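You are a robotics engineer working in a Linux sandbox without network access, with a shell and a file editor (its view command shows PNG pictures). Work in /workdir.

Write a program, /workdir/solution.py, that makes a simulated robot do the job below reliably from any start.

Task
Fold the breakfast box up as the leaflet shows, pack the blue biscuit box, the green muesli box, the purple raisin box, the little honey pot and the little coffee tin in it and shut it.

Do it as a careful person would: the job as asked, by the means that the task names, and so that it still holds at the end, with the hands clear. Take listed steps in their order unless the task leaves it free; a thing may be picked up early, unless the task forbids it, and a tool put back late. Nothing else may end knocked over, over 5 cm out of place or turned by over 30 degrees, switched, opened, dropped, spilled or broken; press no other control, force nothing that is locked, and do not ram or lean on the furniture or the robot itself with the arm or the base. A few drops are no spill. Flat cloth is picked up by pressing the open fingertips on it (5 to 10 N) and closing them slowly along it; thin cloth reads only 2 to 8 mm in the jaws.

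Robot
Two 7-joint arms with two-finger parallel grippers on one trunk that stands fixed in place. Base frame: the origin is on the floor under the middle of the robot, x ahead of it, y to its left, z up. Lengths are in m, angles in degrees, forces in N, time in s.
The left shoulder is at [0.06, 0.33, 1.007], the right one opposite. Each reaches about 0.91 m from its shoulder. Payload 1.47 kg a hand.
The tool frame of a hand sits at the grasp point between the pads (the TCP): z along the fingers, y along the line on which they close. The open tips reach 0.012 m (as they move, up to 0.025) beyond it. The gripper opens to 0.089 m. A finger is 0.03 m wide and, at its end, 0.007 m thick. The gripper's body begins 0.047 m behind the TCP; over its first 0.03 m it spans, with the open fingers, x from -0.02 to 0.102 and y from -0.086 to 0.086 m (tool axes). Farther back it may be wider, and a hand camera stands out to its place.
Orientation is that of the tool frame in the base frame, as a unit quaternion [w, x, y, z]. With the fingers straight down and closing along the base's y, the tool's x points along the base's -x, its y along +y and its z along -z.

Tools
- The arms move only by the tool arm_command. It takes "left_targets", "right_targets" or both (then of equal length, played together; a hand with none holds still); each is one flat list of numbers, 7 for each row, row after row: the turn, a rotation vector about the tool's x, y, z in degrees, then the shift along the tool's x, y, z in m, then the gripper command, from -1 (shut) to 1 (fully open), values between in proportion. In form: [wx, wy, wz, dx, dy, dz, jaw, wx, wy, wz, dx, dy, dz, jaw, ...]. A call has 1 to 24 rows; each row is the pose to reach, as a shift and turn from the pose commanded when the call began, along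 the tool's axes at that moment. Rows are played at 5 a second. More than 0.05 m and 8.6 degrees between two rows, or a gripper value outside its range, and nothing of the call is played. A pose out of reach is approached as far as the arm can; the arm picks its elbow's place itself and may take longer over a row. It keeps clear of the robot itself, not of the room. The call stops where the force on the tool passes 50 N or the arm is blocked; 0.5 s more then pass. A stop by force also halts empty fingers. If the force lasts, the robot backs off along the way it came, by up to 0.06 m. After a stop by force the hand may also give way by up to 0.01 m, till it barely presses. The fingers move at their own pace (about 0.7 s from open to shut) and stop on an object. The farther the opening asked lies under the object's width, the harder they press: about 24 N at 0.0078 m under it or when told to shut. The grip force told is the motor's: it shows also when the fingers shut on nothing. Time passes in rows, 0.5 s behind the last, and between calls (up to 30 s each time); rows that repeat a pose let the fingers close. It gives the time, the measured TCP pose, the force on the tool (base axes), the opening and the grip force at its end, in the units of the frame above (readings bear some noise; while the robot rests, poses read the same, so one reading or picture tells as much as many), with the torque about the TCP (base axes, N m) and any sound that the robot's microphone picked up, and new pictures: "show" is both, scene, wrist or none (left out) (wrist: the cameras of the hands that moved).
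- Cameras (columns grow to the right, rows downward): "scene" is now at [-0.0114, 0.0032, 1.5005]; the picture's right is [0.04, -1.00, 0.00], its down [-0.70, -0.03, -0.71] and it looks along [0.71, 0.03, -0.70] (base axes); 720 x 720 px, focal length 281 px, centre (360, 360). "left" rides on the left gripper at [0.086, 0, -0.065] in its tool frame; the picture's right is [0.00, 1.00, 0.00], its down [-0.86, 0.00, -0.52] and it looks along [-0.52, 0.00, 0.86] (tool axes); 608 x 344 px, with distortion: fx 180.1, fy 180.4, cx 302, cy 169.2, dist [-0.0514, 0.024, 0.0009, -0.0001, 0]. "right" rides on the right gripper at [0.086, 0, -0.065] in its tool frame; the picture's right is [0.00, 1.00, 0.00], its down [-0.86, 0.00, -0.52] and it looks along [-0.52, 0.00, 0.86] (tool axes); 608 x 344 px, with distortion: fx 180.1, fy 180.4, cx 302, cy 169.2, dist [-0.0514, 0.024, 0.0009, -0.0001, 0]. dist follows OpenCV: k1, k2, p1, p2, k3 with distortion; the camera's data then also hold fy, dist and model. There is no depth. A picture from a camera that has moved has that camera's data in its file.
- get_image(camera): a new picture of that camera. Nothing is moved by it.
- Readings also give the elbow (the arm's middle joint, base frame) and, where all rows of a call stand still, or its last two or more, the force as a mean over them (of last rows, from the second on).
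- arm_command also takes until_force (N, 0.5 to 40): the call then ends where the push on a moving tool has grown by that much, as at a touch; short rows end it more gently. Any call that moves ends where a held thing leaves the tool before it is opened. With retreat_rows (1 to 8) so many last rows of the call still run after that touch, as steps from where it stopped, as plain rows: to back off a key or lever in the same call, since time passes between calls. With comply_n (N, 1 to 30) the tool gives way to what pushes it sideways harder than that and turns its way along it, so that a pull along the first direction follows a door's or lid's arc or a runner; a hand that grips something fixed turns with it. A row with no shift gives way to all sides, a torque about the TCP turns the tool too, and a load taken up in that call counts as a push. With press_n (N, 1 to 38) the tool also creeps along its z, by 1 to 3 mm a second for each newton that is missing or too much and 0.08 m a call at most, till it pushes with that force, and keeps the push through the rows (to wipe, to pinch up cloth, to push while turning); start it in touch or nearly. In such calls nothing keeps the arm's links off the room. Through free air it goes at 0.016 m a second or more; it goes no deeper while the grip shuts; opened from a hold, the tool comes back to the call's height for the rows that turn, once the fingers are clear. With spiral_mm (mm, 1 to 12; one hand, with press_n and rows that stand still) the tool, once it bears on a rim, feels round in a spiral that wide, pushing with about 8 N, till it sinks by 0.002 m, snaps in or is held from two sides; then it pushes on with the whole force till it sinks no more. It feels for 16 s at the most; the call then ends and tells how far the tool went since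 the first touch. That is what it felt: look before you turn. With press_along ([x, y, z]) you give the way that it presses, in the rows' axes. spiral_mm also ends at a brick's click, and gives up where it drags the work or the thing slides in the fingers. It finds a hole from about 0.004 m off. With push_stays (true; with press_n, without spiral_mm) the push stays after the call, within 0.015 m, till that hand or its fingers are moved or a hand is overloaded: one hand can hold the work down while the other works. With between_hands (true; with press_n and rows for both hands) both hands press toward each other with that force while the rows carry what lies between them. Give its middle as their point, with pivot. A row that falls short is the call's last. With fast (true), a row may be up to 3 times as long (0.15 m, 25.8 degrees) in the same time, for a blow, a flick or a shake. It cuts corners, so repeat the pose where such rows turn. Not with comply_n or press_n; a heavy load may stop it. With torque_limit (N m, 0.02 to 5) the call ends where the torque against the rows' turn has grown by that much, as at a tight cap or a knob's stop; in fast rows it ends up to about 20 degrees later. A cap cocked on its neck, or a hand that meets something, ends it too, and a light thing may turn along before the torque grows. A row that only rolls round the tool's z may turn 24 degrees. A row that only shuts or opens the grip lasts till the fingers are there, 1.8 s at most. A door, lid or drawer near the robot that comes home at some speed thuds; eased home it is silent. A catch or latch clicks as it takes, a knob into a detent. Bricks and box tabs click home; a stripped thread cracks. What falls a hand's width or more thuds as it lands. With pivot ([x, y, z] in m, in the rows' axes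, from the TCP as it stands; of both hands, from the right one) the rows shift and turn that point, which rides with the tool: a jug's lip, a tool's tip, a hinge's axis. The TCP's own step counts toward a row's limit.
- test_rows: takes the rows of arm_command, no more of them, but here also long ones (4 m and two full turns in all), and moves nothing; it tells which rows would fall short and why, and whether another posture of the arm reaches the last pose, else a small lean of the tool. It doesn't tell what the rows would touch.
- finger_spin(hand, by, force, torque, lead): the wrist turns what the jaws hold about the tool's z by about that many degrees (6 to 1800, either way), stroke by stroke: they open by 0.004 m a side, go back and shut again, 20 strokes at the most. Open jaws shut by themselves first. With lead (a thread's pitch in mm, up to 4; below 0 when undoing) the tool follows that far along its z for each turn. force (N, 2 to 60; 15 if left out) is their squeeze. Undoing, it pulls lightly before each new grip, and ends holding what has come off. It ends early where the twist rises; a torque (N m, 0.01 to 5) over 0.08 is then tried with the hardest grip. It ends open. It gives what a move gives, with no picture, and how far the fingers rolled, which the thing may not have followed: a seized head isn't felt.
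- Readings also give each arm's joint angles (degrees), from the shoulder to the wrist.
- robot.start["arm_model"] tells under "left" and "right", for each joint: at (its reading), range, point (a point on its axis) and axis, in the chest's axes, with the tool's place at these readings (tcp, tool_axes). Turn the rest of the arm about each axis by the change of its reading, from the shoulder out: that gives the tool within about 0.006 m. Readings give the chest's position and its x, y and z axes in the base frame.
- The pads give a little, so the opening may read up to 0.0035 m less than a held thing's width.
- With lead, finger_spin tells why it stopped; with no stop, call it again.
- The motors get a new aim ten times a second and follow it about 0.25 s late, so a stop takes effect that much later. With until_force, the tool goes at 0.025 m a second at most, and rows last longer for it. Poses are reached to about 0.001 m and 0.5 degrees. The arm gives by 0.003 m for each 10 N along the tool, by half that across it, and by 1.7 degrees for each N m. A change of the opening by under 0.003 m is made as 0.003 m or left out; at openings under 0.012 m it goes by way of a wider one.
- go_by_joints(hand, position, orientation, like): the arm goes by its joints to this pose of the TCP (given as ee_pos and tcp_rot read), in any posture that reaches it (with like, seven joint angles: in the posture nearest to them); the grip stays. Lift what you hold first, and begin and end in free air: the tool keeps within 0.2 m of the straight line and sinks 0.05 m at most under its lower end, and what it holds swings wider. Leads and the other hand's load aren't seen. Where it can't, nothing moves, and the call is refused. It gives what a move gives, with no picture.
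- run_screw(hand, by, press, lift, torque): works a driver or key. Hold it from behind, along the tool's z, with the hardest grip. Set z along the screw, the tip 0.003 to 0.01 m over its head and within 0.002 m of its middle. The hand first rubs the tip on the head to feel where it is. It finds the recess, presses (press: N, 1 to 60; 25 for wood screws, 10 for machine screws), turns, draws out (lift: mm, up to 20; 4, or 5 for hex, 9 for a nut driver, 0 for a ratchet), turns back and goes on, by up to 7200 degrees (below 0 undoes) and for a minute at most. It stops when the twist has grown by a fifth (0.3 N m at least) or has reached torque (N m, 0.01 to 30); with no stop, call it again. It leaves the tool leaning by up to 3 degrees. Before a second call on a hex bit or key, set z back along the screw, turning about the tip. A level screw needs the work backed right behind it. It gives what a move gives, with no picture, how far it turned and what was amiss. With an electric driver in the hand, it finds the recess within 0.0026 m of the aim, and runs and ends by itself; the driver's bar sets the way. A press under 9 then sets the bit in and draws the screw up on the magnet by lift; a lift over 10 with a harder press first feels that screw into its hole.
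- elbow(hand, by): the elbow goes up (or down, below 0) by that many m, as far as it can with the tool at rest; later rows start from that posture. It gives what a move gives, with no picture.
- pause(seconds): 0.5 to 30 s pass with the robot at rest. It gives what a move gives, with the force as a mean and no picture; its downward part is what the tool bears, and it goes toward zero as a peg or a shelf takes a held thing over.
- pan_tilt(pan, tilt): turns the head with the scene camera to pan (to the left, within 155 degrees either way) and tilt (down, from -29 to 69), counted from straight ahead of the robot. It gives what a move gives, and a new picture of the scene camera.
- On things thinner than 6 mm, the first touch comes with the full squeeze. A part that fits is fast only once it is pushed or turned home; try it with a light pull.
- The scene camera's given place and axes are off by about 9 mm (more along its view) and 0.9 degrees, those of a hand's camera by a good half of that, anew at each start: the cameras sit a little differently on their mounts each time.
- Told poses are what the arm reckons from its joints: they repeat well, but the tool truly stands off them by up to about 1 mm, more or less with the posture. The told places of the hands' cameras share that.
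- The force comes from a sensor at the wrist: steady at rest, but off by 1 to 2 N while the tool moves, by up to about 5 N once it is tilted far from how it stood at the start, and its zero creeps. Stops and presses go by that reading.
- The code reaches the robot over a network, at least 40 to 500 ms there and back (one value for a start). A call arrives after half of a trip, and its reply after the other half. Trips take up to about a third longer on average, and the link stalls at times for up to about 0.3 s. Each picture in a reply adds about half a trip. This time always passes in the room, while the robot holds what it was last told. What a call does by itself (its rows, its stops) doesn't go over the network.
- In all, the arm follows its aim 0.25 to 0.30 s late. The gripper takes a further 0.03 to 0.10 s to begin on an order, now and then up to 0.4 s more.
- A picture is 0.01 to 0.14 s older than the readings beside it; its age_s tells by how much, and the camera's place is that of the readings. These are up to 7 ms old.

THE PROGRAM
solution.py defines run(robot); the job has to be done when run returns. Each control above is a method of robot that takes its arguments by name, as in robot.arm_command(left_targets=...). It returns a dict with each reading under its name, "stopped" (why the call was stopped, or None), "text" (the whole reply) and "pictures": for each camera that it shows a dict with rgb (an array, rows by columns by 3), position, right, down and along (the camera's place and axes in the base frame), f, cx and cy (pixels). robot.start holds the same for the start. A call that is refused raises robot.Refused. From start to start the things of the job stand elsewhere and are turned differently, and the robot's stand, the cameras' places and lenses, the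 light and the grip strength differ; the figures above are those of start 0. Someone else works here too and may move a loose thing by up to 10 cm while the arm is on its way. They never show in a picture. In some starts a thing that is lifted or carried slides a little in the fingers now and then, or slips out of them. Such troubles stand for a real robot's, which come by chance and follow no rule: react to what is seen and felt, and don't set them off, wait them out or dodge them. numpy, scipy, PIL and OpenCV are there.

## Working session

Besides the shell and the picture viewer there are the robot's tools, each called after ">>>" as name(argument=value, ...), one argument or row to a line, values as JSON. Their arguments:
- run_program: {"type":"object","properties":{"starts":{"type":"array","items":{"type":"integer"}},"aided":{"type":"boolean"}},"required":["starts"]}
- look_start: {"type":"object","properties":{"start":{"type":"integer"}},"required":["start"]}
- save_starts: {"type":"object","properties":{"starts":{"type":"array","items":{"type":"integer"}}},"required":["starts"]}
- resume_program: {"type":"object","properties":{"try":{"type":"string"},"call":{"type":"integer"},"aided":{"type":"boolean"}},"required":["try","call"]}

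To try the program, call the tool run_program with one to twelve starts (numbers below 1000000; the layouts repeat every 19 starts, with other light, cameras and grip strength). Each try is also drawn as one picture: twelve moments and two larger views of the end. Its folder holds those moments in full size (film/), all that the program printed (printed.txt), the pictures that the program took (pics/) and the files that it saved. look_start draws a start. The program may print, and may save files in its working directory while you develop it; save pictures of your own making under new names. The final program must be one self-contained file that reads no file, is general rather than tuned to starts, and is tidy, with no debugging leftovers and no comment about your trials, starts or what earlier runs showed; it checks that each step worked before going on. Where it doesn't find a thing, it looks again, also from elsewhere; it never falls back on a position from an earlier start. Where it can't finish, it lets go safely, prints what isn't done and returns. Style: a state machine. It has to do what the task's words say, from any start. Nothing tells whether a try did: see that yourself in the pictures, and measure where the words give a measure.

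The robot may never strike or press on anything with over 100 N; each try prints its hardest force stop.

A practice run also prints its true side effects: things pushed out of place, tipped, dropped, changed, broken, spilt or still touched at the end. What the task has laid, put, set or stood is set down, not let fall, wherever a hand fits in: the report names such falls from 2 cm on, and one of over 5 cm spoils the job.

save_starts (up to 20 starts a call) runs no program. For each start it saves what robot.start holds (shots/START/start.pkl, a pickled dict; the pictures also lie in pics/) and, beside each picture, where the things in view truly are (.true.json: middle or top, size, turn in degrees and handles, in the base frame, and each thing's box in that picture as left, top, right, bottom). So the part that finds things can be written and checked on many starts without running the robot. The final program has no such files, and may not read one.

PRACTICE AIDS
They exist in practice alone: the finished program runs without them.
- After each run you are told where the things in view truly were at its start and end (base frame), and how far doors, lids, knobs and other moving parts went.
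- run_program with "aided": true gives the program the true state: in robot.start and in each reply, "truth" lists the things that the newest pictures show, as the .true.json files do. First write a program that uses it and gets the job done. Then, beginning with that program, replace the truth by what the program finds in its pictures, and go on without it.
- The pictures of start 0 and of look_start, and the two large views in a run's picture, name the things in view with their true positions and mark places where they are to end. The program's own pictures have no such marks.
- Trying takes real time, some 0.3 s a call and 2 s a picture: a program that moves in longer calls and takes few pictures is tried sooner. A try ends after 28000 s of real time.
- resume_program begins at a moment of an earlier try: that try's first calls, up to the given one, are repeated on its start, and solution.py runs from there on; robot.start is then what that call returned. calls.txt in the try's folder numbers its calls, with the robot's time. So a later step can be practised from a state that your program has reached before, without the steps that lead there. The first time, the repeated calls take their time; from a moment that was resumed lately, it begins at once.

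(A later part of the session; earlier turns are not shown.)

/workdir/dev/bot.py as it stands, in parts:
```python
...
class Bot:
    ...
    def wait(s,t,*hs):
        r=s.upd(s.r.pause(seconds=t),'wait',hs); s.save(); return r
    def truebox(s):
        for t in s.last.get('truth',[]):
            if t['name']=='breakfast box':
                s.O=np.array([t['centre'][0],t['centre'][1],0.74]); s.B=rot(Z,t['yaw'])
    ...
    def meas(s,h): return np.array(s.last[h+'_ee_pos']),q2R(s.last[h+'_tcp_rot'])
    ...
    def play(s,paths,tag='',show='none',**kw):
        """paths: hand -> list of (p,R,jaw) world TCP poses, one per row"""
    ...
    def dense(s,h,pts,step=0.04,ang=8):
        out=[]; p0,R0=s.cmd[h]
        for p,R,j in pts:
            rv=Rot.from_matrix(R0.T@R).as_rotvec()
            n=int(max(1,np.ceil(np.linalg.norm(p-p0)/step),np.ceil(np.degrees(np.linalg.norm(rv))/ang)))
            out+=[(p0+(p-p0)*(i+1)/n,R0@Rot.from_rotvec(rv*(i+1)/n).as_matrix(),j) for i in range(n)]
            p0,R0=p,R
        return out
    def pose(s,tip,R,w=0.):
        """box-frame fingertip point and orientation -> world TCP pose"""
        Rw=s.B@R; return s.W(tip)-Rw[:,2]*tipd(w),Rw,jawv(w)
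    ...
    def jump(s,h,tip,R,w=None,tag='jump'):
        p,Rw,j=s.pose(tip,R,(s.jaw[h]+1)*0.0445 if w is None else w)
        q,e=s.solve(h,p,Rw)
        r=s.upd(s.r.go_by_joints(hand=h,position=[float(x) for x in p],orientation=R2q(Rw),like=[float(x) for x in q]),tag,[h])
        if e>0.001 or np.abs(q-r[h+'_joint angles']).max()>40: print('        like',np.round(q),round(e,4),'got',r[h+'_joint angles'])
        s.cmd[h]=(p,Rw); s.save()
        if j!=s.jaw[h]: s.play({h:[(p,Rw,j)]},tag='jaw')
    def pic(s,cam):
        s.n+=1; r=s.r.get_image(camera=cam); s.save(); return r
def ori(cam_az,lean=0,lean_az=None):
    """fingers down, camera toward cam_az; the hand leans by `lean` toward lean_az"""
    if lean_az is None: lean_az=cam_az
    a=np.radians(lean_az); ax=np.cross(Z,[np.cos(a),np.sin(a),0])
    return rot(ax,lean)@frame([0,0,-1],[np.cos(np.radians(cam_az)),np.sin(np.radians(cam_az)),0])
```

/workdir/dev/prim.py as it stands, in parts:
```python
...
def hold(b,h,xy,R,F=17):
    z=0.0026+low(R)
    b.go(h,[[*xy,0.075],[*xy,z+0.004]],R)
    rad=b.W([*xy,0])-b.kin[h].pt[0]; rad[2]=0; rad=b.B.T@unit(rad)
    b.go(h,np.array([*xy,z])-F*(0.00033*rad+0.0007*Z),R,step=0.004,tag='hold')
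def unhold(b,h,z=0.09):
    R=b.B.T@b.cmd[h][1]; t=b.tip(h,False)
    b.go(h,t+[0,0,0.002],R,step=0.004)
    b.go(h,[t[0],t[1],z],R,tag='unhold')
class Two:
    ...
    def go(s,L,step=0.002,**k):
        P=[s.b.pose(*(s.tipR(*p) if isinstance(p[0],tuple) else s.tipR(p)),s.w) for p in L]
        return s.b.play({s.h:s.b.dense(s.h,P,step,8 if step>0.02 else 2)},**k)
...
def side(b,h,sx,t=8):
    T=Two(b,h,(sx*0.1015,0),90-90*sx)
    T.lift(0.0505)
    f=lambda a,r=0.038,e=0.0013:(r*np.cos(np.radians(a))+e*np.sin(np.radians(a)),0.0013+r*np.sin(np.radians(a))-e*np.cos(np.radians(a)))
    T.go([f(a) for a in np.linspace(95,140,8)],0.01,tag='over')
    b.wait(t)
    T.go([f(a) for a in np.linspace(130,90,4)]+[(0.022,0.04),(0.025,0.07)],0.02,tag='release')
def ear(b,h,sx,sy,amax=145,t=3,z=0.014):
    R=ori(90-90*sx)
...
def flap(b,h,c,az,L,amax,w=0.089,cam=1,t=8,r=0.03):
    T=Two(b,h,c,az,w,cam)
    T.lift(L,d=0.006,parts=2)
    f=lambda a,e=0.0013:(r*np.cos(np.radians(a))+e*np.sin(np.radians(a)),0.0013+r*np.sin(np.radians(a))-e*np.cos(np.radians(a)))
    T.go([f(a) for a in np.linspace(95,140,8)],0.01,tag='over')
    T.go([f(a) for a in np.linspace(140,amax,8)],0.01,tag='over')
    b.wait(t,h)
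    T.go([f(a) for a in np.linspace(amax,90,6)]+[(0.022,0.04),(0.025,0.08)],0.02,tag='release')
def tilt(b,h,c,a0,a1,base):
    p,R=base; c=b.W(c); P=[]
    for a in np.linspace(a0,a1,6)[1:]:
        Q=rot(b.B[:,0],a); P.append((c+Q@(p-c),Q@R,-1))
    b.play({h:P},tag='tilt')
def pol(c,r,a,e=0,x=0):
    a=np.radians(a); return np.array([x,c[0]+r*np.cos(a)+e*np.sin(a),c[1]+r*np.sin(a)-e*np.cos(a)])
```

```bash
cd /workdir; cat log.txt
```

```text
180 jump l(73.5,29.9,99.9) F(-0.3,0.1,0.1) w0.0g22 box(0,1,2),1,0
181 to 60 l(58.1,66.7,20.5) F(-0.3,-0.2,0.0) w0.0g22 rbE=56
182 release l(74.0,29.1,80.0) F(-0.3,0.4,-0.3) w0.0g23 rbE=75
183 wait
184 to 30 l(65.4,88.5,20.2) F(-0.7,-0.2,-0.1) w0.0g23 rbE=29
185 release l(73.4,29.6,79.4) F(-0.3,0.3,-0.6) w0.0g22 box(0,0,2),1,0 rbE=57
186 wait
187 to 0 l(83.2,103.7,19.9) F(-0.7,0.1,0.1) w0.0g23 box(1,1,2),1,0 rbE=3
188 wait l(83.1,103.5,20.2) F(-0.8,0.1,0.0) w0.0g23 box(0,0,2),1,0
189 release l(65.7,38.2,80.1) F(-0.3,0.3,-0.4) w0.0g23 rbE=27
190 wait
191 to 60 l(76.5,99.0,20.2) F(-0.3,0.5,0.0) w0.0g23 rbE=55
192 release l(126.9,99.4,80.5) F(-0.4,0.2,0.1) w0.0g23 rbE=45
193 wait box(0,1,2),1,0
194 to 90 l(61.5,82.3,20.4) F(-0.3,0.7,-0.2) w0.0g23 box(0,0,2),1,0 rbE=82
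195 release l(112.9,106.0,80.1) F(-0.3,0.2,-0.5) w0.0g23 rbE=45
196 wait box(0,1,2),1,0
197 to 90 l(61.8,81.6,20.0) F(-0.2,0.6,-0.3) w0.0g23 box(0,0,2),1,0 rbE=83
198 wait l(61.7,81.6,20.1) F(-0.1,0.7,0.0) w0.0g23
199 release l(105.5,107.9,79.7) F(-0.3,0.1,-0.3) w0.0g22 box(0,1,2),1,0 rbE=45
200 wait
201 to 90 l(61.7,81.3,19.8) F(-0.3,0.7,0.1) w0.0g23 box(0,0,2),1,0 rbE=83
202 release l(105.3,107.6,79.1) F(-0.1,0.1,-0.5) w0.0g22 rbE=45
203 wait
204 to 120 l(57.9,59.3,20.0) F(-0.1,0.7,-0.1) w0.0g22 rbE=113
205 wait l(57.5,59.3,20.0) F(-0.3,0.7,0.0) w0.0g23 box(1,-0,2),1,0
206 release l(105.1,107.5,79.7) F(-0.5,-0.1,-0.3) w0.0g23 box(0,1,2),1,0 rbE=49
207 wait
```

```bash
cd /workdir; python3 - <<'E'
s=open('dev/prim.py').read()
s=s.replace("""    T.go([f(a) for a in np.linspace(95,140,8)],0.01,tag='over')
    T.go([f(a) for a in np.linspace(140,amax,8)],0.01,tag='over')
    b.wait(t,h)
    T.go([f(a) for a in np.linspace(amax,90,6)]+[(0.022,0.04),(0.025,0.08)],0.02,tag='release')""","""    if amax>95:
        T.go([f(a) for a in np.linspace(95,amax,12)],0.01,tag='over')
        b.wait(t,h)
    T.go([f(a) for a in np.linspace(amax,90,6)]+[(0.032,0.04),(0.035,0.08)],0.02,tag='release')""")
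s+='''
def backears(b):
    for sx in (1,-1):
        R=ori(90-90*sx,12,90)
        def f(a,r=0.040,e=0.0185):
            a=np.radians(a); return [sx*(0.1015-r*np.sin(a)+e*np.cos(a)),(0.0631+r*np.cos(a)+e*np.sin(a)),0.02]
        p=np.array(f(70))
        b.jump('left',p+Z*0.08,R,0)
        b.go('left',[p]+[f(a) for a in np.linspace(70,160,10)],R,step=0.02,tag='ear')
        b.wait(5)
        b.go('left',[f(a) for a in np.linspace(160,75,6)]+[p+Z*0.08],R,tag='release')
'''
open('dev/prim.py','w').write(s)
E
cat > solution.py <<'E'
import sys; sys.path.insert(0,'/workdir/dev'); sys.dont_write_bytecode=True
from prim import *
def run(robot):
    b=Bot(robot,('021_start9',124)); b.truebox()
    b.cmd['left']=b.meas('left')
    R=ori(180,22,-90)
    b.jump('right',[0,0.15,0.12],R,0)
    hold(b,'right',(-0.01,0.17),R,20)
    flap(b,'left',(0,0.2395),90,0.0415,90)
    b.jump('left',[0.17,0.195,0.09],ori(0),0.03)
    flap(b,'left',(0.0965,0.195),0,0.0425,153,w=0.03)
    b.go('left',[0.1,0.32,0.12],ori(0),w=0.03)
    unhold(b,'right',0.1); b.truebox()
    R=ori(0,25,-90)
    b.jump('right',[0.02,0.17,0.1],R); hold(b,'right',(0.02,0.17),R,20)
    b.jump('left',[-0.17,0.195,0.09],ori(180),0.03)
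    flap(b,'left',(-0.0965,0.195),180,0.0425,153,w=0.03)
    unhold(b,'right',0.12); b.truebox()
    R=ori(0)
    b.jump('right',[0,-0.063,0.1],R,0.03)
    b.go('right',[0,-0.063,0.008],R,w=0.03)
    b.go('right',[[0,-0.063,0.007]]*4,R,w=0.0,tag='pinch')
    backears(b)
    base=b.cmd['right']
    R=ori(0,55,90)
    b.jump('left',[0,0.31,0.09],R,0)
    tilt(b,'right',[0,-0.068,0],0,9,base)
    b.go('left',[[0,0.29,0.02],[0,0.222,0.02]],R)
    tilt(b,'right',[0,-0.068,0],9,0,base)
    H=(0.0666,0.0013)
    def bw(a0,a1): b.go('left',[pol(H,np.interp(a,[60,90],[0.152,0.11]),a,0.007) for a in np.linspace(a0,a1,8)],R,step=0.015,tag=f'bw{a1}')
    bw(12,50); bw(50,97); b.wait(5); bw(97,38)
    b.go('right',[[0,-0.063,0.008]]*3+[[0,-0.063,0.075]],ori(0),w=0.02); b.truebox()
E
```

```text
(no output)
```

>>> resume_program(
  try="021_start9",
  call=124,
  aided=true,
)

```text
start 9: the program ran to its end; ended at 459 s after 57 calls; force stops 0; side effects: none; picture: runs/028_start9/film.png
truly, at the start (base frame, m): breakfast box middle [0.5, -0.082, 0.741], turned -84.0 degrees; blue biscuit box middle [0.702, 0.236, 0.75], turned 6.0 degrees; breakfast box inside top [0.501, -0.081, 0.743], turned -84.0 degrees; green muesli box middle [0.622, -0.304, 0.75], turned -153.0 degrees; purple raisin box middle [0.582, 0.238, 0.749], turned 155.0 degrees; little honey pot middle [0.535, -0.399, 0.75], turned 70.0 degrees; little coffee tin middle [0.778, 0.092, 0.75], turned -45.0 degrees; breakfast box right front ear middle [0.42, -0.217, 0.741], turned to -0.0 degrees (shut 90.0, open 0.0); breakfast box right side middle [0.512, -0.208, 0.741], turned to 0.0 degrees (shut 90.0, open 0.0); breakfast box front wall middle [0.408, -0.091, 0.741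], turned to -0.0 degrees (shut 90.0, open 0.0); breakfast box wall top middle [0.38, -0.094, 0.741], turned to -0.0 degrees (shut 90.0, open 0.0); breakfast box left back ear middle [0.578, 0.053, 0.741], turned to 0.0 degrees (shut 90.0, open 0.0); breakfast box inner wall middle [0.352, -0.096, 0.741], turned to -0.0 degrees (shut 90.0, open 0.0); breakfast box left lid wing middle [0.669, 0.051, 0.741], turned to 0.0 degrees (shut 90.0, open 0.0); breakfast box left side middle [0.487, 0.044, 0.741], turned to 0.0 degrees (shut 90.0, open 0.0); breakfast box right back ear middle [0.603, -0.198, 0.741], turned to 0.0 degrees (shut 90.0, open 0.0)
truly, at the end (base frame, m): breakfast box middle [0.528, -0.133, 0.741], turned 0.0 degrees; breakfast box inside top [0.528, -0.131, 0.743], turned 0.0 degrees; green muesli box middle [0.622, -0.304, 0.75], turned -153.0 degrees; purple raisin box middle [0.582, 0.238, 0.749], turned 155.0 degrees; little honey pot middle [0.535, -0.399, 0.75], turned 70.0 degrees; little coffee tin middle [0.778, 0.092, 0.75], turned -45.0 degrees; breakfast box lid flap middle [0.529, 0.057, 0.883], turned to 44.6 degrees (shut 90.0, open 0.0); breakfast box wall top middle [0.528, -0.196, 0.792], turned to 90.5 degrees (shut 90.0, open 0.0); breakfast box lid middle [0.529, 0.013, 0.82], turned to 0.5 degrees (shut 90.0, open 0.0); breakfast box inner wall middle [0.528, -0.193, 0.767], turned to 88.7 degrees (shut 90.0, open 0.0); breakfast box front wall middle [0.528, -0.2, 0.767], turned to 89.4 degrees (shut 90.0, open 0.0); breakfast box left front ear middle [0.456, -0.196, 0.767], turned to 89.6 degrees (shut 90.0, open 0.0); breakfast box left lid wing middle [0.431, 0.003, 0.835], turned to 87.6 degrees (shut 90.0, open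 0.0); breakfast box right lid wing middle [0.626, 0.002, 0.835], turned to 87.9 degrees (shut 90.0, open 0.0); breakfast box left side middle [0.427, -0.133, 0.767], turned to 89.5 degrees (shut 90.0, open 0.0); breakfast box right side middle [0.63, -0.133, 0.767], turned to 89.4 degrees (shut 90.0, open 0.0)
truly, parts that move: breakfast box right front ear turns from 90 (shut) to 0 (open) degrees: -0 at the start, -0 to 89.9 on the way, 89.6 at the end; breakfast box right side turns from 90 (shut) to 0 (open) degrees: 0 at the start, 0 to 89.5 on the way, 89.4 at the end; breakfast box front wall turns from 90 (shut) to 0 (open) degrees: -0 at the start, -0 to 90.4 on the way, 89.4 at the end; breakfast box wall top turns from 90 (shut) to 0 (open) degrees: -0 at the start, -0 to 92.1 on the way, 90.5 at the end; breakfast box left back ear turns from 90 (shut) to 0 (open) degrees: 0 at the start, 0 to 156.9 on the way, 93 at the end; breakfast box inner wall turns from 90 (shut) to 0 (open) degrees: -0 at the start, -0 to 88.7 on the way, 88.7 at the end; breakfast box left lid wing turns from 90 (shut) to 0 (open) degrees: 0 at the start, 0 to 147.6 on the way, 87.6 at the end; breakfast box left side turns from 90 (shut) to 0 (open) degrees: 0 at the start, 0 to 89.8 on the way, 89.5 at the end
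```

```bash
cd /workdir; cat log.txt
```

```text
125 jump r(-0.3,150.0,119.9) F(0.4,0.0,-0.1) w0.0g23 box(0,0,2),0,0
126  r(-9.9,170.9,9.4) F(0.6,0.0,0.0) w0.0g23
127 hold r(-10.9,168.9,2.9) F(0.1,-0.2,16.3) w0.0g23
128  l(-1.6,305.5,8.3) F(0.0,-0.1,0.4) w88.7g0
129 catch l(0.8,297.3,1.5) F(1.6,4.9,-1.9) w88.7g0 box(0,-1,2),0,0 BW=-0 FL=8
130 arc49 l(-0.8,285.0,24.2) F(-1.3,7.2,0.9) w88.7g0 FL=42
131 arc90 l(0.4,256.0,30.1) F(0.0,3.3,1.7) w88.7g0 FL=88
132 release l(-0.5,289.7,80.5) F(-0.2,0.2,0.1) w88.7g0 FL=45
133 jump l(170.3,195.0,102.2) F(-0.2,-0.1,0.2) w88.7g0
134 jaw l(169.3,194.9,89.4) F(-0.3,-0.1,0.1) w29.5g0
135  l(163.5,198.1,8.7) F(-0.2,-0.1,0.5) w29.5g0
136 catch l(154.3,193.9,3.9) F(7.1,-1.2,-1.2) w29.5g0 box(0,-1,2),1,0
137 catch l(154.0,193.6,3.0) F(7.0,-0.4,-1.6) w29.5g0
138 arc49 l(139.7,196.3,25.8) F(3.7,0.6,-1.0) w29.5g0
139 arc90 l(112.6,195.5,31.0) F(2.6,0.3,1.3) w29.5g0
140 over l(86.3,194.7,18.6) F(0.4,0.6,4.1) w29.5g0
141 wait l(85.8,194.7,17.6) F(0.2,0.4,3.2) w29.5g0
142 release l(145.9,195.5,79.4) F(-0.2,-0.1,0.0) w29.5g0
143  l(99.8,318.9,120.0) F(0.0,-0.1,0.1) w29.5g0
144  r(-12.3,168.2,4.5) F(0.6,0.2,0.0) w0.0g23
145 unhold r(-12.1,168.1,100.3) F(0.6,0.1,-0.2) w0.0g22
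146 jump r(19.8,169.6,100.2) F(0.6,0.1,0.0) w0.0g22 box(0,0,2),1,0
147  r(20.6,169.4,9.9) F(0.8,0.3,0.3) w0.0g23
148 hold r(19.1,169.2,3.4) F(0.5,-0.2,15.2) w0.0g22
149 jump l(-169.8,194.1,90.0) F(0.1,-0.0,0.3) w29.5g0
150  l(-163.4,191.8,7.5) F(-0.1,-0.1,0.3) w29.5g0
151 catch l(-154.5,197.7,2.2) F(-6.3,0.0,1.3) w29.5g0 box(1,-0,2),1,0 lW=2
152 catch l(-154.1,197.8,1.8) F(-5.8,-0.6,-0.8) w29.5g0 box(1,-0,2),0,0 lW=4
153 arc49 l(-143.3,195.6,24.1) F(-8.9,1.1,1.5) w29.5g0 box(1,1,2),0,0 lW=36
154 arc90 l(-112.2,194.7,30.1) F(-3.0,-0.5,1.6) w30.1g0 box(2,-0,2),0,0 lW=87
155 over l(-84.9,194.2,18.0) F(-1.7,-1.2,3.2) w30.1g0 lW=147
156 wait l(-84.8,194.3,17.8) F(-1.3,-1.3,2.9) w30.1g1 box(1,-0,2),0,0
157 release l(-146.0,195.2,80.5) F(-0.1,0.0,0.0) w29.5g0 lW=88
158  r(21.2,169.3,5.5) F(0.7,0.3,-0.2) w0.0g23
159 unhold r(20.8,169.2,119.8) F(0.8,0.4,-0.5) w0.0g22
160 jump r(0.0,-61.9,100.0) F(0.1,-0.1,-0.3) w0.0g22 box(0,0,2),0,0
161 jaw r(0.1,-62.9,99.6) F(0.2,0.0,-0.2) w30.1g0
162  r(0.4,-62.6,8.1) F(0.0,0.0,0.2) w30.1g0
163 pinch r(0.2,-62.5,7.4) F(-0.3,-0.2,3.5) w9.3g28 box(0,1,2),0,0 IW=88
164 jump l(70.9,93.7,99.5) F(-0.2,0.2,-0.1) w29.5g0
165 jaw l(70.5,93.6,100.1) F(-0.2,0.4,0.0) w0.0g23
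166 ear l(70.5,31.8,20.7) F(-0.7,0.5,0.1) w0.0g23 box(1,1,2),0,0 rbE=158
167 wait box(0,1,2),0,0
168 release l(70.7,94.5,99.9) F(-0.1,0.1,0.2) w0.0g23 rbE=94
169 jump l(-69.7,94.4,99.9) F(-0.2,0.2,0.1) w0.0g23
170 ear l(-69.7,32.0,19.9) F(0.5,0.5,-0.3) w0.0g22 lbE=157
171 wait
172 release l(-70.1,95.0,99.8) F(-0.3,0.2,-0.3) w0.0g23 lbE=93
173 jump l(0.5,310.3,90.0) F(-0.5,0.9,-1.0) w0.0g22
174 tilt r(-0.6,-63.9,8.0) F(0.5,0.2,0.0) w9.3g27 box(0,0,12),0,9
175  l(1.7,225.9,19.6) F(-0.1,7.4,0.3) w0.0g22 box(2,-5,11),0,8 FL=54 lidhinge(111,26)
176 tilt r(0.5,-65.9,7.0) F(1.2,-3.1,1.0) w9.3g28 box(1,-2,2),0,0 LID=8 FL=49 lidhinge(114,9)
177 bw50 l(0.4,169.5,113.7) F(-0.5,1.4,-2.1) w0.0g23 box(1,1,4),0,2 LID=11 FL=45 lidhinge(104,40)
178 bw97 l(0.7,59.8,111.7) F(0.0,2.1,-1.0) w0.0g23 box(1,0,2),0,0 BW=91 LID=8
179 wait
180 bw38 l(0.3,190.4,88.7) F(-0.4,0.7,-0.9) w0.0g23 box(1,1,2),0,0 LID=1 lidhinge(103,37)
181  r(-1.0,-63.4,75.1) F(0.2,-0.3,-0.7) w20.5g0 box(0,0,1),0,0 WT=90 lidhinge(103,36)
```

```bash
cd /workdir; cat >> dev/prim.py <<'E'
LH=(0.0666,0.0513)
def pusher(b,g,bw=None,w=0.089,dz=0,x=0):
    lam=np.interp(g,[0,35,60],[15,45,55]); l=np.radians(lam); u=np.array([0,-np.cos(l),np.sin(l)]); gr=np.radians(g)
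    e=0.0013+0.003*abs(np.sin(l-gr))
    s=(0.0666-0.0685+(w+0.003)*np.cos(l)+e*np.sin(gr))/max(np.cos(gr),1e-3) if g<38 else 0.078
    F=pol(LH,s,180-g,e,x)
    if bw is not None: F=pol((0.0666,0.0013),np.interp(bw,[60,90],[0.152,0.128]),bw,0.003,x)
    return b.pose(F-u*(w/2+0.003)-Z*dz,ori(0,lam,90),w)
def guide(b,g,f,r=0.03,x=0):
    C=pol(LH,0.123,180-g); ph=180-g+f
    return b.pose(pol(C[1:],r,ph,0.0013+0.0063*abs(np.sin(np.radians(ph-225))),x),ori(0,45,-90),0)
E
cat > solution.py <<'E'
import sys; sys.path.insert(0,'/workdir/dev'); sys.dont_write_bytecode=True
from prim import *
def run(robot):
    b=Bot(robot,('028_start9',181))
    b.go('left',[0,0.25,0.07],ori(0,55,90))
    b.play({'left':b.dense('left',[pusher(b,90,40)])})
    Rh=ori(0,55,-90)
    b.go('right',[[0,-0.075,0.075],[0,-0.068,0.0525]],Rh,w=0.008)
    b.go('right',[[0,-0.065,0.049],[0,-0.065,0.040]],Rh,w=0.008,step=0.003,tag='hold')
    b.play({'left':b.dense('left',[pusher(b,90,a) for a in np.linspace(40,90,10)],0.02)},tag='bw')
    for g0,g1 in ((90,70),(70,50),(50,40)):
        b.play({'left':b.dense('left',[pusher(b,g) for g in np.linspace(g0,g1,6)],0.01)},tag=f'g{g1}')
    b.go('right',[[0,-0.07,0.054],[0,-0.1,0.075]],Rh,w=0.008,step=0.005,tag='off')
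    b.play({'right':b.dense('right',[b.pose([0,-0.1,0.145],ori(0,45,-90)),guide(b,40,30)])},tag='over')
    b.play({'right':b.dense('right',[guide(b,40,f) for f in np.linspace(30,85,8)],0.01)},tag='fold')
    G=(40,35,30,26,23,20,17,14)
    for g0,g1 in zip(G,G[1:]):
        gs=np.linspace(g0,g1,4)
        b.play({'left':[pusher(b,g) for g in gs],'right':[guide(b,g,np.interp(g,[23,30,40],[103,97,85]),np.interp(g,[14,23],[0.022,0.03])) for g in gs]},tag=f'g{g1}')
    b.go('right',[[0,-0.07,0.066],[0,-0.10,0.08]],ori(0,45,-90),w=0.0,step=0.005,tag='away')
    for g0,g1 in ((14,7),(7,0)):
        b.play({'left':b.dense('left',[pusher(b,g) for g in np.linspace(g0,g1,4)],0.01)},tag=f'g{g1}')
    b.play({'left':b.dense('left',[pusher(b,0,dz=0.005)],0.002)},tag=f'press')
    b.wait(8,'left','right')
    for dz in (0,-0.005,-0.02,-0.08): b.play({'left':b.dense('left',[pusher(b,0,dz=dz)],0.01)},tag=f'up')
    for i in range(3): b.wait(20)
    b.pic('scene')
E
```

```text
(no output)
```

>>> resume_program(
  try="028_start9",
  call=181,
  aided=true,
)

```text
start 9: the program ran to its end; ended at 580 s after 31 calls; force stops 0; side effects: brekkie lid is still touched; picture: runs/029_start9/film.png
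truly, at the start (base frame, m): breakfast box middle [0.5, -0.082, 0.741], turned -84.0 degrees; blue biscuit box middle [0.702, 0.236, 0.75], turned 6.0 degrees; breakfast box inside top [0.501, -0.081, 0.743], turned -84.0 degrees; green muesli box middle [0.622, -0.304, 0.75], turned -153.0 degrees; purple raisin box middle [0.582, 0.238, 0.749], turned 155.0 degrees; little honey pot middle [0.535, -0.399, 0.75], turned 70.0 degrees; little coffee tin middle [0.778, 0.092, 0.75], turned -45.0 degrees; breakfast box right front ear middle [0.42, -0.217, 0.741], turned to -0.0 degrees (shut 90.0, open 0.0); breakfast box right side middle [0.512, -0.208, 0.741], turned to 0.0 degrees (shut 90.0, open 0.0); breakfast box front wall middle [0.408, -0.091, 0.741], turned to -0.0 degrees (shut 90.0, open 0.0); breakfast box wall top middle [0.38, -0.094, 0.741], turned to -0.0 degrees (shut 90.0, open 0.0); breakfast box left back ear middle [0.578, 0.053, 0.741], turned to 0.0 degrees (shut 90.0, open 0.0); breakfast box inner wall middle [0.352, -0.096, 0.741], turned to -0.0 degrees (shut 90.0, open 0.0); breakfast box left lid wing middle [0.669, 0.051, 0.741], turned to 0.0 degrees (shut 90.0, open 0.0); breakfast box left side middle [0.487, 0.044, 0.741], turned to 0.0 degrees (shut 90.0, open 0.0); breakfast box right back ear middle [0.603, -0.198, 0.741], turned to 0.0 degrees (shut 90.0, open 0.0)
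truly, at the end (base frame, m): breakfast box middle [0.528, -0.166, 0.741], turned 0.0 degrees; blue biscuit box middle [0.702, 0.236, 0.75], turned 6.0 degrees; breakfast box inside top [0.528, -0.164, 0.743], turned 0.0 degrees; green muesli box middle [0.622, -0.304, 0.75], turned -153.0 degrees; purple raisin box middle [0.582, 0.238, 0.749], turned 155.0 degrees; little honey pot middle [0.535, -0.399, 0.75], turned 70.0 degrees; little coffee tin middle [0.778, 0.092, 0.75], turned -45.0 degrees; breakfast box lid middle [0.528, -0.125, 0.836], turned to 57.1 degrees (shut 90.0, open 0.0); breakfast box wall top middle [0.529, -0.229, 0.792], turned to 90.5 degrees (shut 90.0, open 0.0); breakfast box front wall middle [0.529, -0.233, 0.767], turned to 89.4 degrees (shut 90.0, open 0.0); breakfast box inner wall middle [0.529, -0.225, 0.767], turned to 88.7 degrees (shut 90.0, open 0.0); breakfast box lid flap middle [0.528, -0.185, 0.887], turned to 36.6 degrees (shut 90.0, open 0.0); breakfast box back wall middle [0.528, -0.092, 0.766], turned to 73.5 degrees (shut 90.0, open 0.0); breakfast box right lid wing middle [0.626, -0.141, 0.826], turned to 87.8 degrees (shut 90.0, open 0.0); breakfast box left lid wing middle [0.43, -0.141, 0.826], turned to 87.5 degrees (shut 90.0, open 0.0); breakfast box right back ear middle [0.602, -0.102, 0.767], turned to 88.5 degrees (shut 90.0, open 0.0)
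truly, parts that move: breakfast box right front ear turns from 90 (shut) to 0 (open) degrees: -0 at the start, -0 to -0 on the way, -0 at the end; breakfast box right side turns from 90 (shut) to 0 (open) degrees: 0 at the start, 0 to 89.5 on the way, 89.4 at the end; breakfast box front wall turns from 90 (shut) to 0 (open) degrees: -0 at the start, -0 to 90.5 on the way, 89.4 at the end; breakfast box wall top turns from 90 (shut) to 0 (open) degrees: -0 at the start, -0 to 92.1 on the way, 90.5 at the end; breakfast box left back ear turns from 90 (shut) to 0 (open) degrees: 0 at the start, 0 to 156.9 on the way, 90 at the end; breakfast box inner wall turns from 90 (shut) to 0 (open) degrees: -0 at the start, -0 to 88.7 on the way, 88.7 at the end; breakfast box left lid wing turns from 90 (shut) to 0 (open) degrees: 0 at the start, 0 to 147.6 on the way, 87.5 at the end; breakfast box left side turns from 90 (shut) to 0 (open) degrees: 0 at the start, 0 to 89.7 on the way, 89.5 at the end
```

```bash
cd /workdir; cat log.txt
```

```text
182  l(-0.4,249.7,70.1) F(-0.5,1.1,-0.8) w0.0g22 box(0,0,1),0,0 lidhinge(103,36)
183  l(-0.1,212.7,57.2) F(-1.0,1.4,-1.3) w88.7g0 rW=88 lidhinge(103,36)
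184  r(0.6,-68.4,52.5) F(1.0,0.4,0.3) w8.7g0 lidhinge(103,36)
185 hold r(0.7,-64.6,47.5) F(-3.3,-0.7,16.3) w10.9g6 box(1,0,1),0,0 lidhinge(103,36)
186 bw l(0.1,97.2,91.0) F(-0.4,1.7,-0.2) w88.7g0 BW=87 LID=5
187 g70 l(0.3,69.9,86.9) F(0.8,3.0,0.5) w88.7g0 box(1,0,2),0,0 BW=91 LID=18
188 g50 l(0.3,48.1,76.1) F(0.2,2.6,0.3) w88.7g0 LID=38
189 g40 l(0.5,41.0,69.0) F(-0.2,2.6,0.8) w88.7g0 LID=48
190 off r(-0.6,-100.2,75.6) F(1.1,0.5,0.2) w8.7g0 box(1,-2,1),0,0
191 over r(-0.7,-55.9,141.6) F(1.1,0.5,0.1) w0.0g23 box(1,-3,1),0,0 LID=47
192 fold r(0.1,-50.2,110.6) F(0.6,-1.6,1.9) w0.0g23 box(1,5,1),0,0 LID=53 FL=73
193 g35 l(0.9,38.5,65.1) F(-0.8,4.2,1.0) w88.7g0 r(0.4,-53.9,99.8) F(1.0,-1.7,2.2) w0.0g22 box(1,3,1),0,0 LID=56 FL=78
194 g30 l(1.1,36.4,61.6) F(-1.2,5.1,0.3) w88.7g0 r(0.5,-56.3,87.1) F(0.7,-3.1,2.4) w0.0g23 BW=90 LID=63 FL=80
195 g26 l(0.9,35.2,59.4) F(-0.9,4.4,-0.1) w88.7g0 r(0.4,-57.9,77.7) F(0.8,-3.0,2.1) w0.0g22 BW=88 LID=68
196 g23 l(1.0,34.5,57.5) F(-1.1,5.3,0.8) w88.7g0 r(0.3,-58.3,71.5) F(0.9,-3.1,1.8) w0.0g23 BW=87 LID=73
197 g20 l(0.9,32.4,55.9) F(-0.9,5.1,0.5) w88.7g0 r(0.3,-59.2,67.4) F(0.6,-3.9,1.8) w0.0g23 box(1,1,1),0,0 BW=86 lbE=90 LID=76 rbE=90
198 g17 l(0.9,32.0,56.0) F(-2.1,6.8,2.5) w89.3g0 r(0.9,-59.9,66.1) F(0.0,-3.5,6.3) w0.0g23 box(1,1,2),0,0 lbE=89 rbE=89
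199 g14 l(1.5,31.2,57.3) F(-3.8,9.5,7.3) w89.6g1 r(1.5,-61.4,63.7) F(1.2,-4.4,8.5) w0.0g23
200 away r(-0.1,-99.9,80.5) F(1.0,0.6,0.0) w0.0g23 box(1,-1,1),0,0 BW=87 LID=78 FL=46
201 g7 l(0.1,26.8,47.0) F(-0.8,0.5,0.7) w88.7g0 box(0,-1,1),0,0 BW=90 LID=82
202 g0 l(1.2,24.6,45.4) F(-0.6,0.4,5.3) w89.6g1 box(1,-2,1),0,0 lbE=90 LID=86 FL=32 rbE=90
203 press l(1.4,22.8,43.8) F(-1.8,-0.1,8.8) w89.9g2 LID=86 FL=26
204 wait l(1.5,22.8,43.5) F(-1.4,-0.4,8.2) w89.9g2 r(-0.3,-99.6,80.4) F(1.1,0.6,0.0) w0.0g23 FL=24
205 up l(1.4,24.9,44.4) F(-0.9,0.6,4.3) w89.6g1
206 up l(0.1,25.1,46.3) F(0.1,0.7,0.9) w88.7g0 box(0,-3,1),0,0 LID=86 FL=33
207 up l(0.0,25.2,61.3) F(-0.2,0.7,0.6) w88.7g0 box(0,-7,1),0,0 BW=88 LID=78 FL=35
208 up l(0.7,25.5,121.1) F(-0.2,0.6,-0.1) w88.7g0 box(0,-33,1),0,0 BW=74 LID=57 FL=37 rbE=88
209 wait
210 wait
211 wait
```

```bash
cd /workdir; ls; ls runs | tail -5; cat dev/kin.py; cat dev/bot.py
```

```text
dev
log.txt
pics
runs
shots
solution.py
start0
v
025_start9
026_start9
027_start9
028_start9
029_start9
import numpy as np
from scipy.spatial.transform import Rotation as Rot
def q2R(q): return Rot.from_quat([q[1],q[2],q[3],q[0]]).as_matrix()
def R2q(R):
    x,y,z,w=Rot.from_matrix(R).as_quat(); return [float(w),float(x),float(y),float(z)]
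def unit(v): v=np.asarray(v,float); return v/np.linalg.norm(v)
def frame(z,x):
    z=unit(z); x=np.asarray(x,float); x=unit(x-z*(x@z)); return np.c_[x,np.cross(z,x),z]
def rot(axis,deg):
    x,y,z=axis; a=np.radians(deg); K=np.array([[0,-z,y],[z,0,-x],[-y,x,0.]])
    return np.eye(3)+np.sin(a)*K+(1-np.cos(a))*K@K
class Kin:
    def __init__(s,start,h):
        m=start['arm_model'][h]; c=np.array(start['chest position']); A=np.array(start['chest axes']).T
        s.at=np.array(m['at']); s.lo,s.hi=np.array(m['range']).T
        s.pt=np.array(m['point'])@A.T+c; s.ax=np.array([unit(A@a) for a in m['axis']])
        s.tcp=A@m['tcp']+c; T=A@np.array(m['tool_axes']).T; s.R=frame(T[:,2],T[:,0]); s.h=h
    def fk(s,q):
        R=np.eye(3); t=np.zeros(3); P=[];A=[]
        for i in range(7):
            P.append(R@s.pt[i]+t); A.append(R@s.ax[i])
            Ri=rot(s.ax[i],q[i]-s.at[i]); t=t+R@(s.pt[i]-Ri@s.pt[i]); R=R@Ri
        return R@s.tcp+t,R@s.R,np.array(P),np.array(A)
    def ik(s,p,R,q0,pref=None,w=None,n=80):
        q=np.array(q0,float)
        for it in range(n):
            pp,RR,P,A=s.fk(q)
            e=np.r_[p-pp,0.3*Rot.from_matrix(R@RR.T).as_rotvec()]
            J=np.vstack([np.cross(A,pp-P).T,0.3*A.T])
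            Ji=J.T@np.linalg.inv(J@J.T+1e-4*np.eye(6))
            dq=np.degrees(Ji@e)
            if pref is not None and it<n-15:
                nv=np.linalg.svd(J)[2][-1]
                dq+=0.3*nv*(nv@(w*(pref-q)))/max(nv@(w*nv),0.2)
            m=np.abs(dq).max()
            q=np.clip(q+dq*min(1,15/max(m,1e-9)),s.lo+3,s.hi-3)
            if m<0.02: break
        pp,RR,P,A=s.fk(q)
        return q,np.linalg.norm(np.r_[p-pp,0.3*Rot.from_matrix(R@RR.T).as_rotvec()])
import numpy as np, cv2, pickle, sys
from kin import *
np.set_printoptions(suppress=True,precision=4,linewidth=200)
Z=np.array([0,0,1.])
def tipd(w):
    return 0.0591+0.055*np.cos(np.arcsin((w/2-0.009)/0.055))+0.061-0.15
def jawv(w): return float(np.clip(w/0.0445-1,-1,1))
SH={'right side':'rS','left side':'lS','right front ear':'rfE','left front ear':'lfE','right back ear':'rbE','left back ear':'lbE','front wall':'FW','wall top':'WT','inner wall':'IW','back wall':'BW','lid':'LID','lid flap':'FL','left lid wing':'lW','right lid wing':'rW'}
class Bot:
    def __init__(s,robot,resume=None):
        sys.stdout=open('/workdir/log.txt','w',buffering=1)
        s.ang={}; s.pb=None; s.states={}
        s.r=robot; s.last=robot.start; s.cmd={}; s.jaw={}
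        st=pickle.load(open('/workdir/shots/9/start.pkl','rb'))
        s.kin={h:Kin(st,h) for h in ('left','right')}
        s.n=0
        for h in ('left','right'):
            s.cmd[h]=s.meas(h); s.jaw[h]=jawv(s.last[h+'_grip_width'])
            if s.jaw[h]>0.97: s.jaw[h]=1.
            if s.jaw[h]<-0.95: s.jaw[h]=-1.
        s.truebox()
        if resume:
            st=pickle.load(open(f'/workdir/runs/{resume[0]}/states.pkl','rb')); s.n=resume[1]
            s.states={k:v for k,v in st.items() if k<=s.n}
            s.cmd,s.jaw,s.O,s.B,s.ang,last=pickle.loads(st[s.n]); s.last={**last,**s.last}
    def save(s):
        s.states[s.n]=pickle.dumps((s.cmd,s.jaw,s.O,s.B,s.ang,{k:v for k,v in s.last.items() if k!='pictures'})); pickle.dump(s.states,open('states.pkl','wb'))
    def wait(s,t,*hs):
        r=s.upd(s.r.pause(seconds=t),'wait',hs); s.save(); return r
    def truebox(s):
        for t in s.last.get('truth',[]):
            if t['name']=='breakfast box':
                s.O=np.array([t['centre'][0],t['centre'][1],0.74]); s.B=rot(Z,t['yaw'])
    def W(s,p): return s.O+s.B@np.asarray(p,float)
    def L(s,p): return s.B.T@(np.asarray(p,float)-s.O)
    def meas(s,h): return np.array(s.last[h+'_ee_pos']),q2R(s.last[h+'_tcp_rot'])
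    def upd(s,r,tag,hs):
        s.last={**s.last,**r}; s.n+=1
        out=f'{s.n:3d} {tag}'
        f=lambda v,k=1:','.join(f'{x:.{k}f}' for x in v)
        for h in hs:
            p,R=s.meas(h); tip=p+R[:,2]*tipd(s.last[h+'_grip_width'])
            out+=f' {h[0]}({f(s.L(tip)*1000)}) F({f(s.B.T@s.last[h+"_contact_force"])}) w{s.last[h+"_grip_width"]*1000:.1f}g{s.last[h+"_grip_force"]:.0f}'
        for t in r.get('truth',[]):
            if t['name']=='breakfast box':
                pb=f' box({f(s.L(t["centre"])*1000,0)}),{t["yaw"]:.0f},{t["tilt"]}'
                if pb.replace('-0','0')!=s.pb: out+=pb
                s.pb=pb.replace('-0','0')
        for t in sorted(r.get('truth',[]),key=lambda t:t['name']):
            if 'moves' in t:
                k=SH[t["name"][14:]]
                if abs(t['now']-s.ang.get(k,0))>0.7: out+=f' {k}={t["now"]:.0f}'; s.ang[k]=t['now']
        T={t['name'][14:]:t for t in r.get('truth',[])}
        if 'lid' in T and 'back wall' not in T and T['lid']['pivot'][2]>0.745:
            v=s.L(T['lid']['pivot']); out+=f' lidhinge({v[1]*1000:.0f},{v[2]*1000:.0f})'
        known=('clock','left_','right_','chest','head pan','left joints allow','right joints allow')
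        extra=[l for l in r['text'].split('\n') if not l.startswith(known)]
        extra=[l.replace('the force on the tool changed by as much as was asked; the commanded pose now lies on the row\'s line, as far along as the tool got','touch') for l in extra]
        if extra: out+='\n        '+' / '.join(extra)
        print(out); return r
    def play(s,paths,tag='',show='none',**kw):
        """paths: hand -> list of (p,R,jaw) world TCP poses, one per row"""
        n=max(len(v) for v in paths.values())
        paths={h:list(v)+[v[-1]]*(n-len(v)) for h,v in paths.items()}
        for k in range(0,n,24):
            args={}
            for h,v in paths.items():
                p0,R0=s.cmd[h]; rows=[]
                for pp,RR,j in v[k:k+24]:
                    rows+=list(np.degrees(Rot.from_matrix(R0.T@RR).as_rotvec()))+list(R0.T@(pp-p0))+[j]
                args[h+'_targets']=[float(x) for x in rows]
            r=s.upd(s.r.arm_command(**args,show=show if k+24>=n else 'none',**kw),tag,list(paths))
            for h,v in paths.items():
                pp,RR,j=v[k:k+24][-1]; s.cmd[h]=(pp,RR); s.jaw[h]=j
            with open('/workdir/dev/data.pkl','ab') as f: pickle.dump({h:(s.cmd[h],s.meas(h),r[h+'_joint angles'],r[h+'_contact_force'],r[h+'_ft_torque'],bool(r['stopped'] or kw)) for h in paths},f)
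            if r['stopped'] or 'out of reach' in r['text'] or 'press_n' in kw or 'comply_n' in kw:
                for h in (s.cmd if 'is now the measured' in r['text'] else paths):
                    p,R=s.meas(h); F=R.T@np.array(s.last[h+'_contact_force'])
                    s.cmd[h]=(p,R) if 'is now the measured' in r['text'] else (p-R@(F*[1.5e-4,1.5e-4,3e-4]),R)
            s.save()
            if r['stopped']: break
        return r
    def dense(s,h,pts,step=0.04,ang=8):
        out=[]; p0,R0=s.cmd[h]
        for p,R,j in pts:
            rv=Rot.from_matrix(R0.T@R).as_rotvec()
            n=int(max(1,np.ceil(np.linalg.norm(p-p0)/step),np.ceil(np.degrees(np.linalg.norm(rv))/ang)))
            out+=[(p0+(p-p0)*(i+1)/n,R0@Rot.from_rotvec(rv*(i+1)/n).as_matrix(),j) for i in range(n)]
            p0,R0=p,R
        return out
    def pose(s,tip,R,w=0.):
        """box-frame fingertip point and orientation -> world TCP pose"""
        Rw=s.B@R; return s.W(tip)-Rw[:,2]*tipd(w),Rw,jawv(w)
    def go(s,h,tips,R,w=0.,step=0.04,**kw):
        tips=np.atleast_2d(tips)
        return s.play({h:s.dense(h,[s.pose(t,R,w) for t in tips],step)},**kw)
    def tip(s,h,cmd=True):
        p,R=s.cmd[h] if cmd else s.meas(h)
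        return s.L(p+R[:,2]*tipd((s.jaw[h]+1)*0.0445))
    def solve(s,h,p,R):
        k=s.kin[h]; d=p-k.pt[0]; az=np.degrees(np.arctan2(d[1],d[0]))*k.ax[0][2]
        best=None
        for j7 in (-120,0,120):
            pref=np.array([az,20,0,90,0,70,j7]); 
            q,e=k.ik(p,R,pref,pref,np.array([0,0,1,0,0.2,0,0.0]))
            c=e*1e4+abs(q[2])*0.1+max(0,abs(q[6])-150)
            if best is None or c<best[0]: best=(c,q,e)
        return best[1],best[2]
    def jump(s,h,tip,R,w=None,tag='jump'):
        p,Rw,j=s.pose(tip,R,(s.jaw[h]+1)*0.0445 if w is None else w)
        q,e=s.solve(h,p,Rw)
        r=s.upd(s.r.go_by_joints(hand=h,position=[float(x) for x in p],orientation=R2q(Rw),like=[float(x) for x in q]),tag,[h])
        if e>0.001 or np.abs(q-r[h+'_joint angles']).max()>40: print('        like',np.round(q),round(e,4),'got',r[h+'_joint angles'])
        s.cmd[h]=(p,Rw); s.save()
        if j!=s.jaw[h]: s.play({h:[(p,Rw,j)]},tag='jaw')
    def pic(s,cam):
        s.n+=1; r=s.r.get_image(camera=cam); s.save(); return r
def ori(cam_az,lean=0,lean_az=None):
    """fingers down, camera toward cam_az; the hand leans by `lean` toward lean_az"""
    if lean_az is None: lean_az=cam_az
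    a=np.radians(lean_az); ax=np.cross(Z,[np.cos(a),np.sin(a),0])
    return rot(ax,lean)@frame([0,0,-1],[np.cos(np.radians(cam_az)),np.sin(np.radians(cam_az)),0])
```

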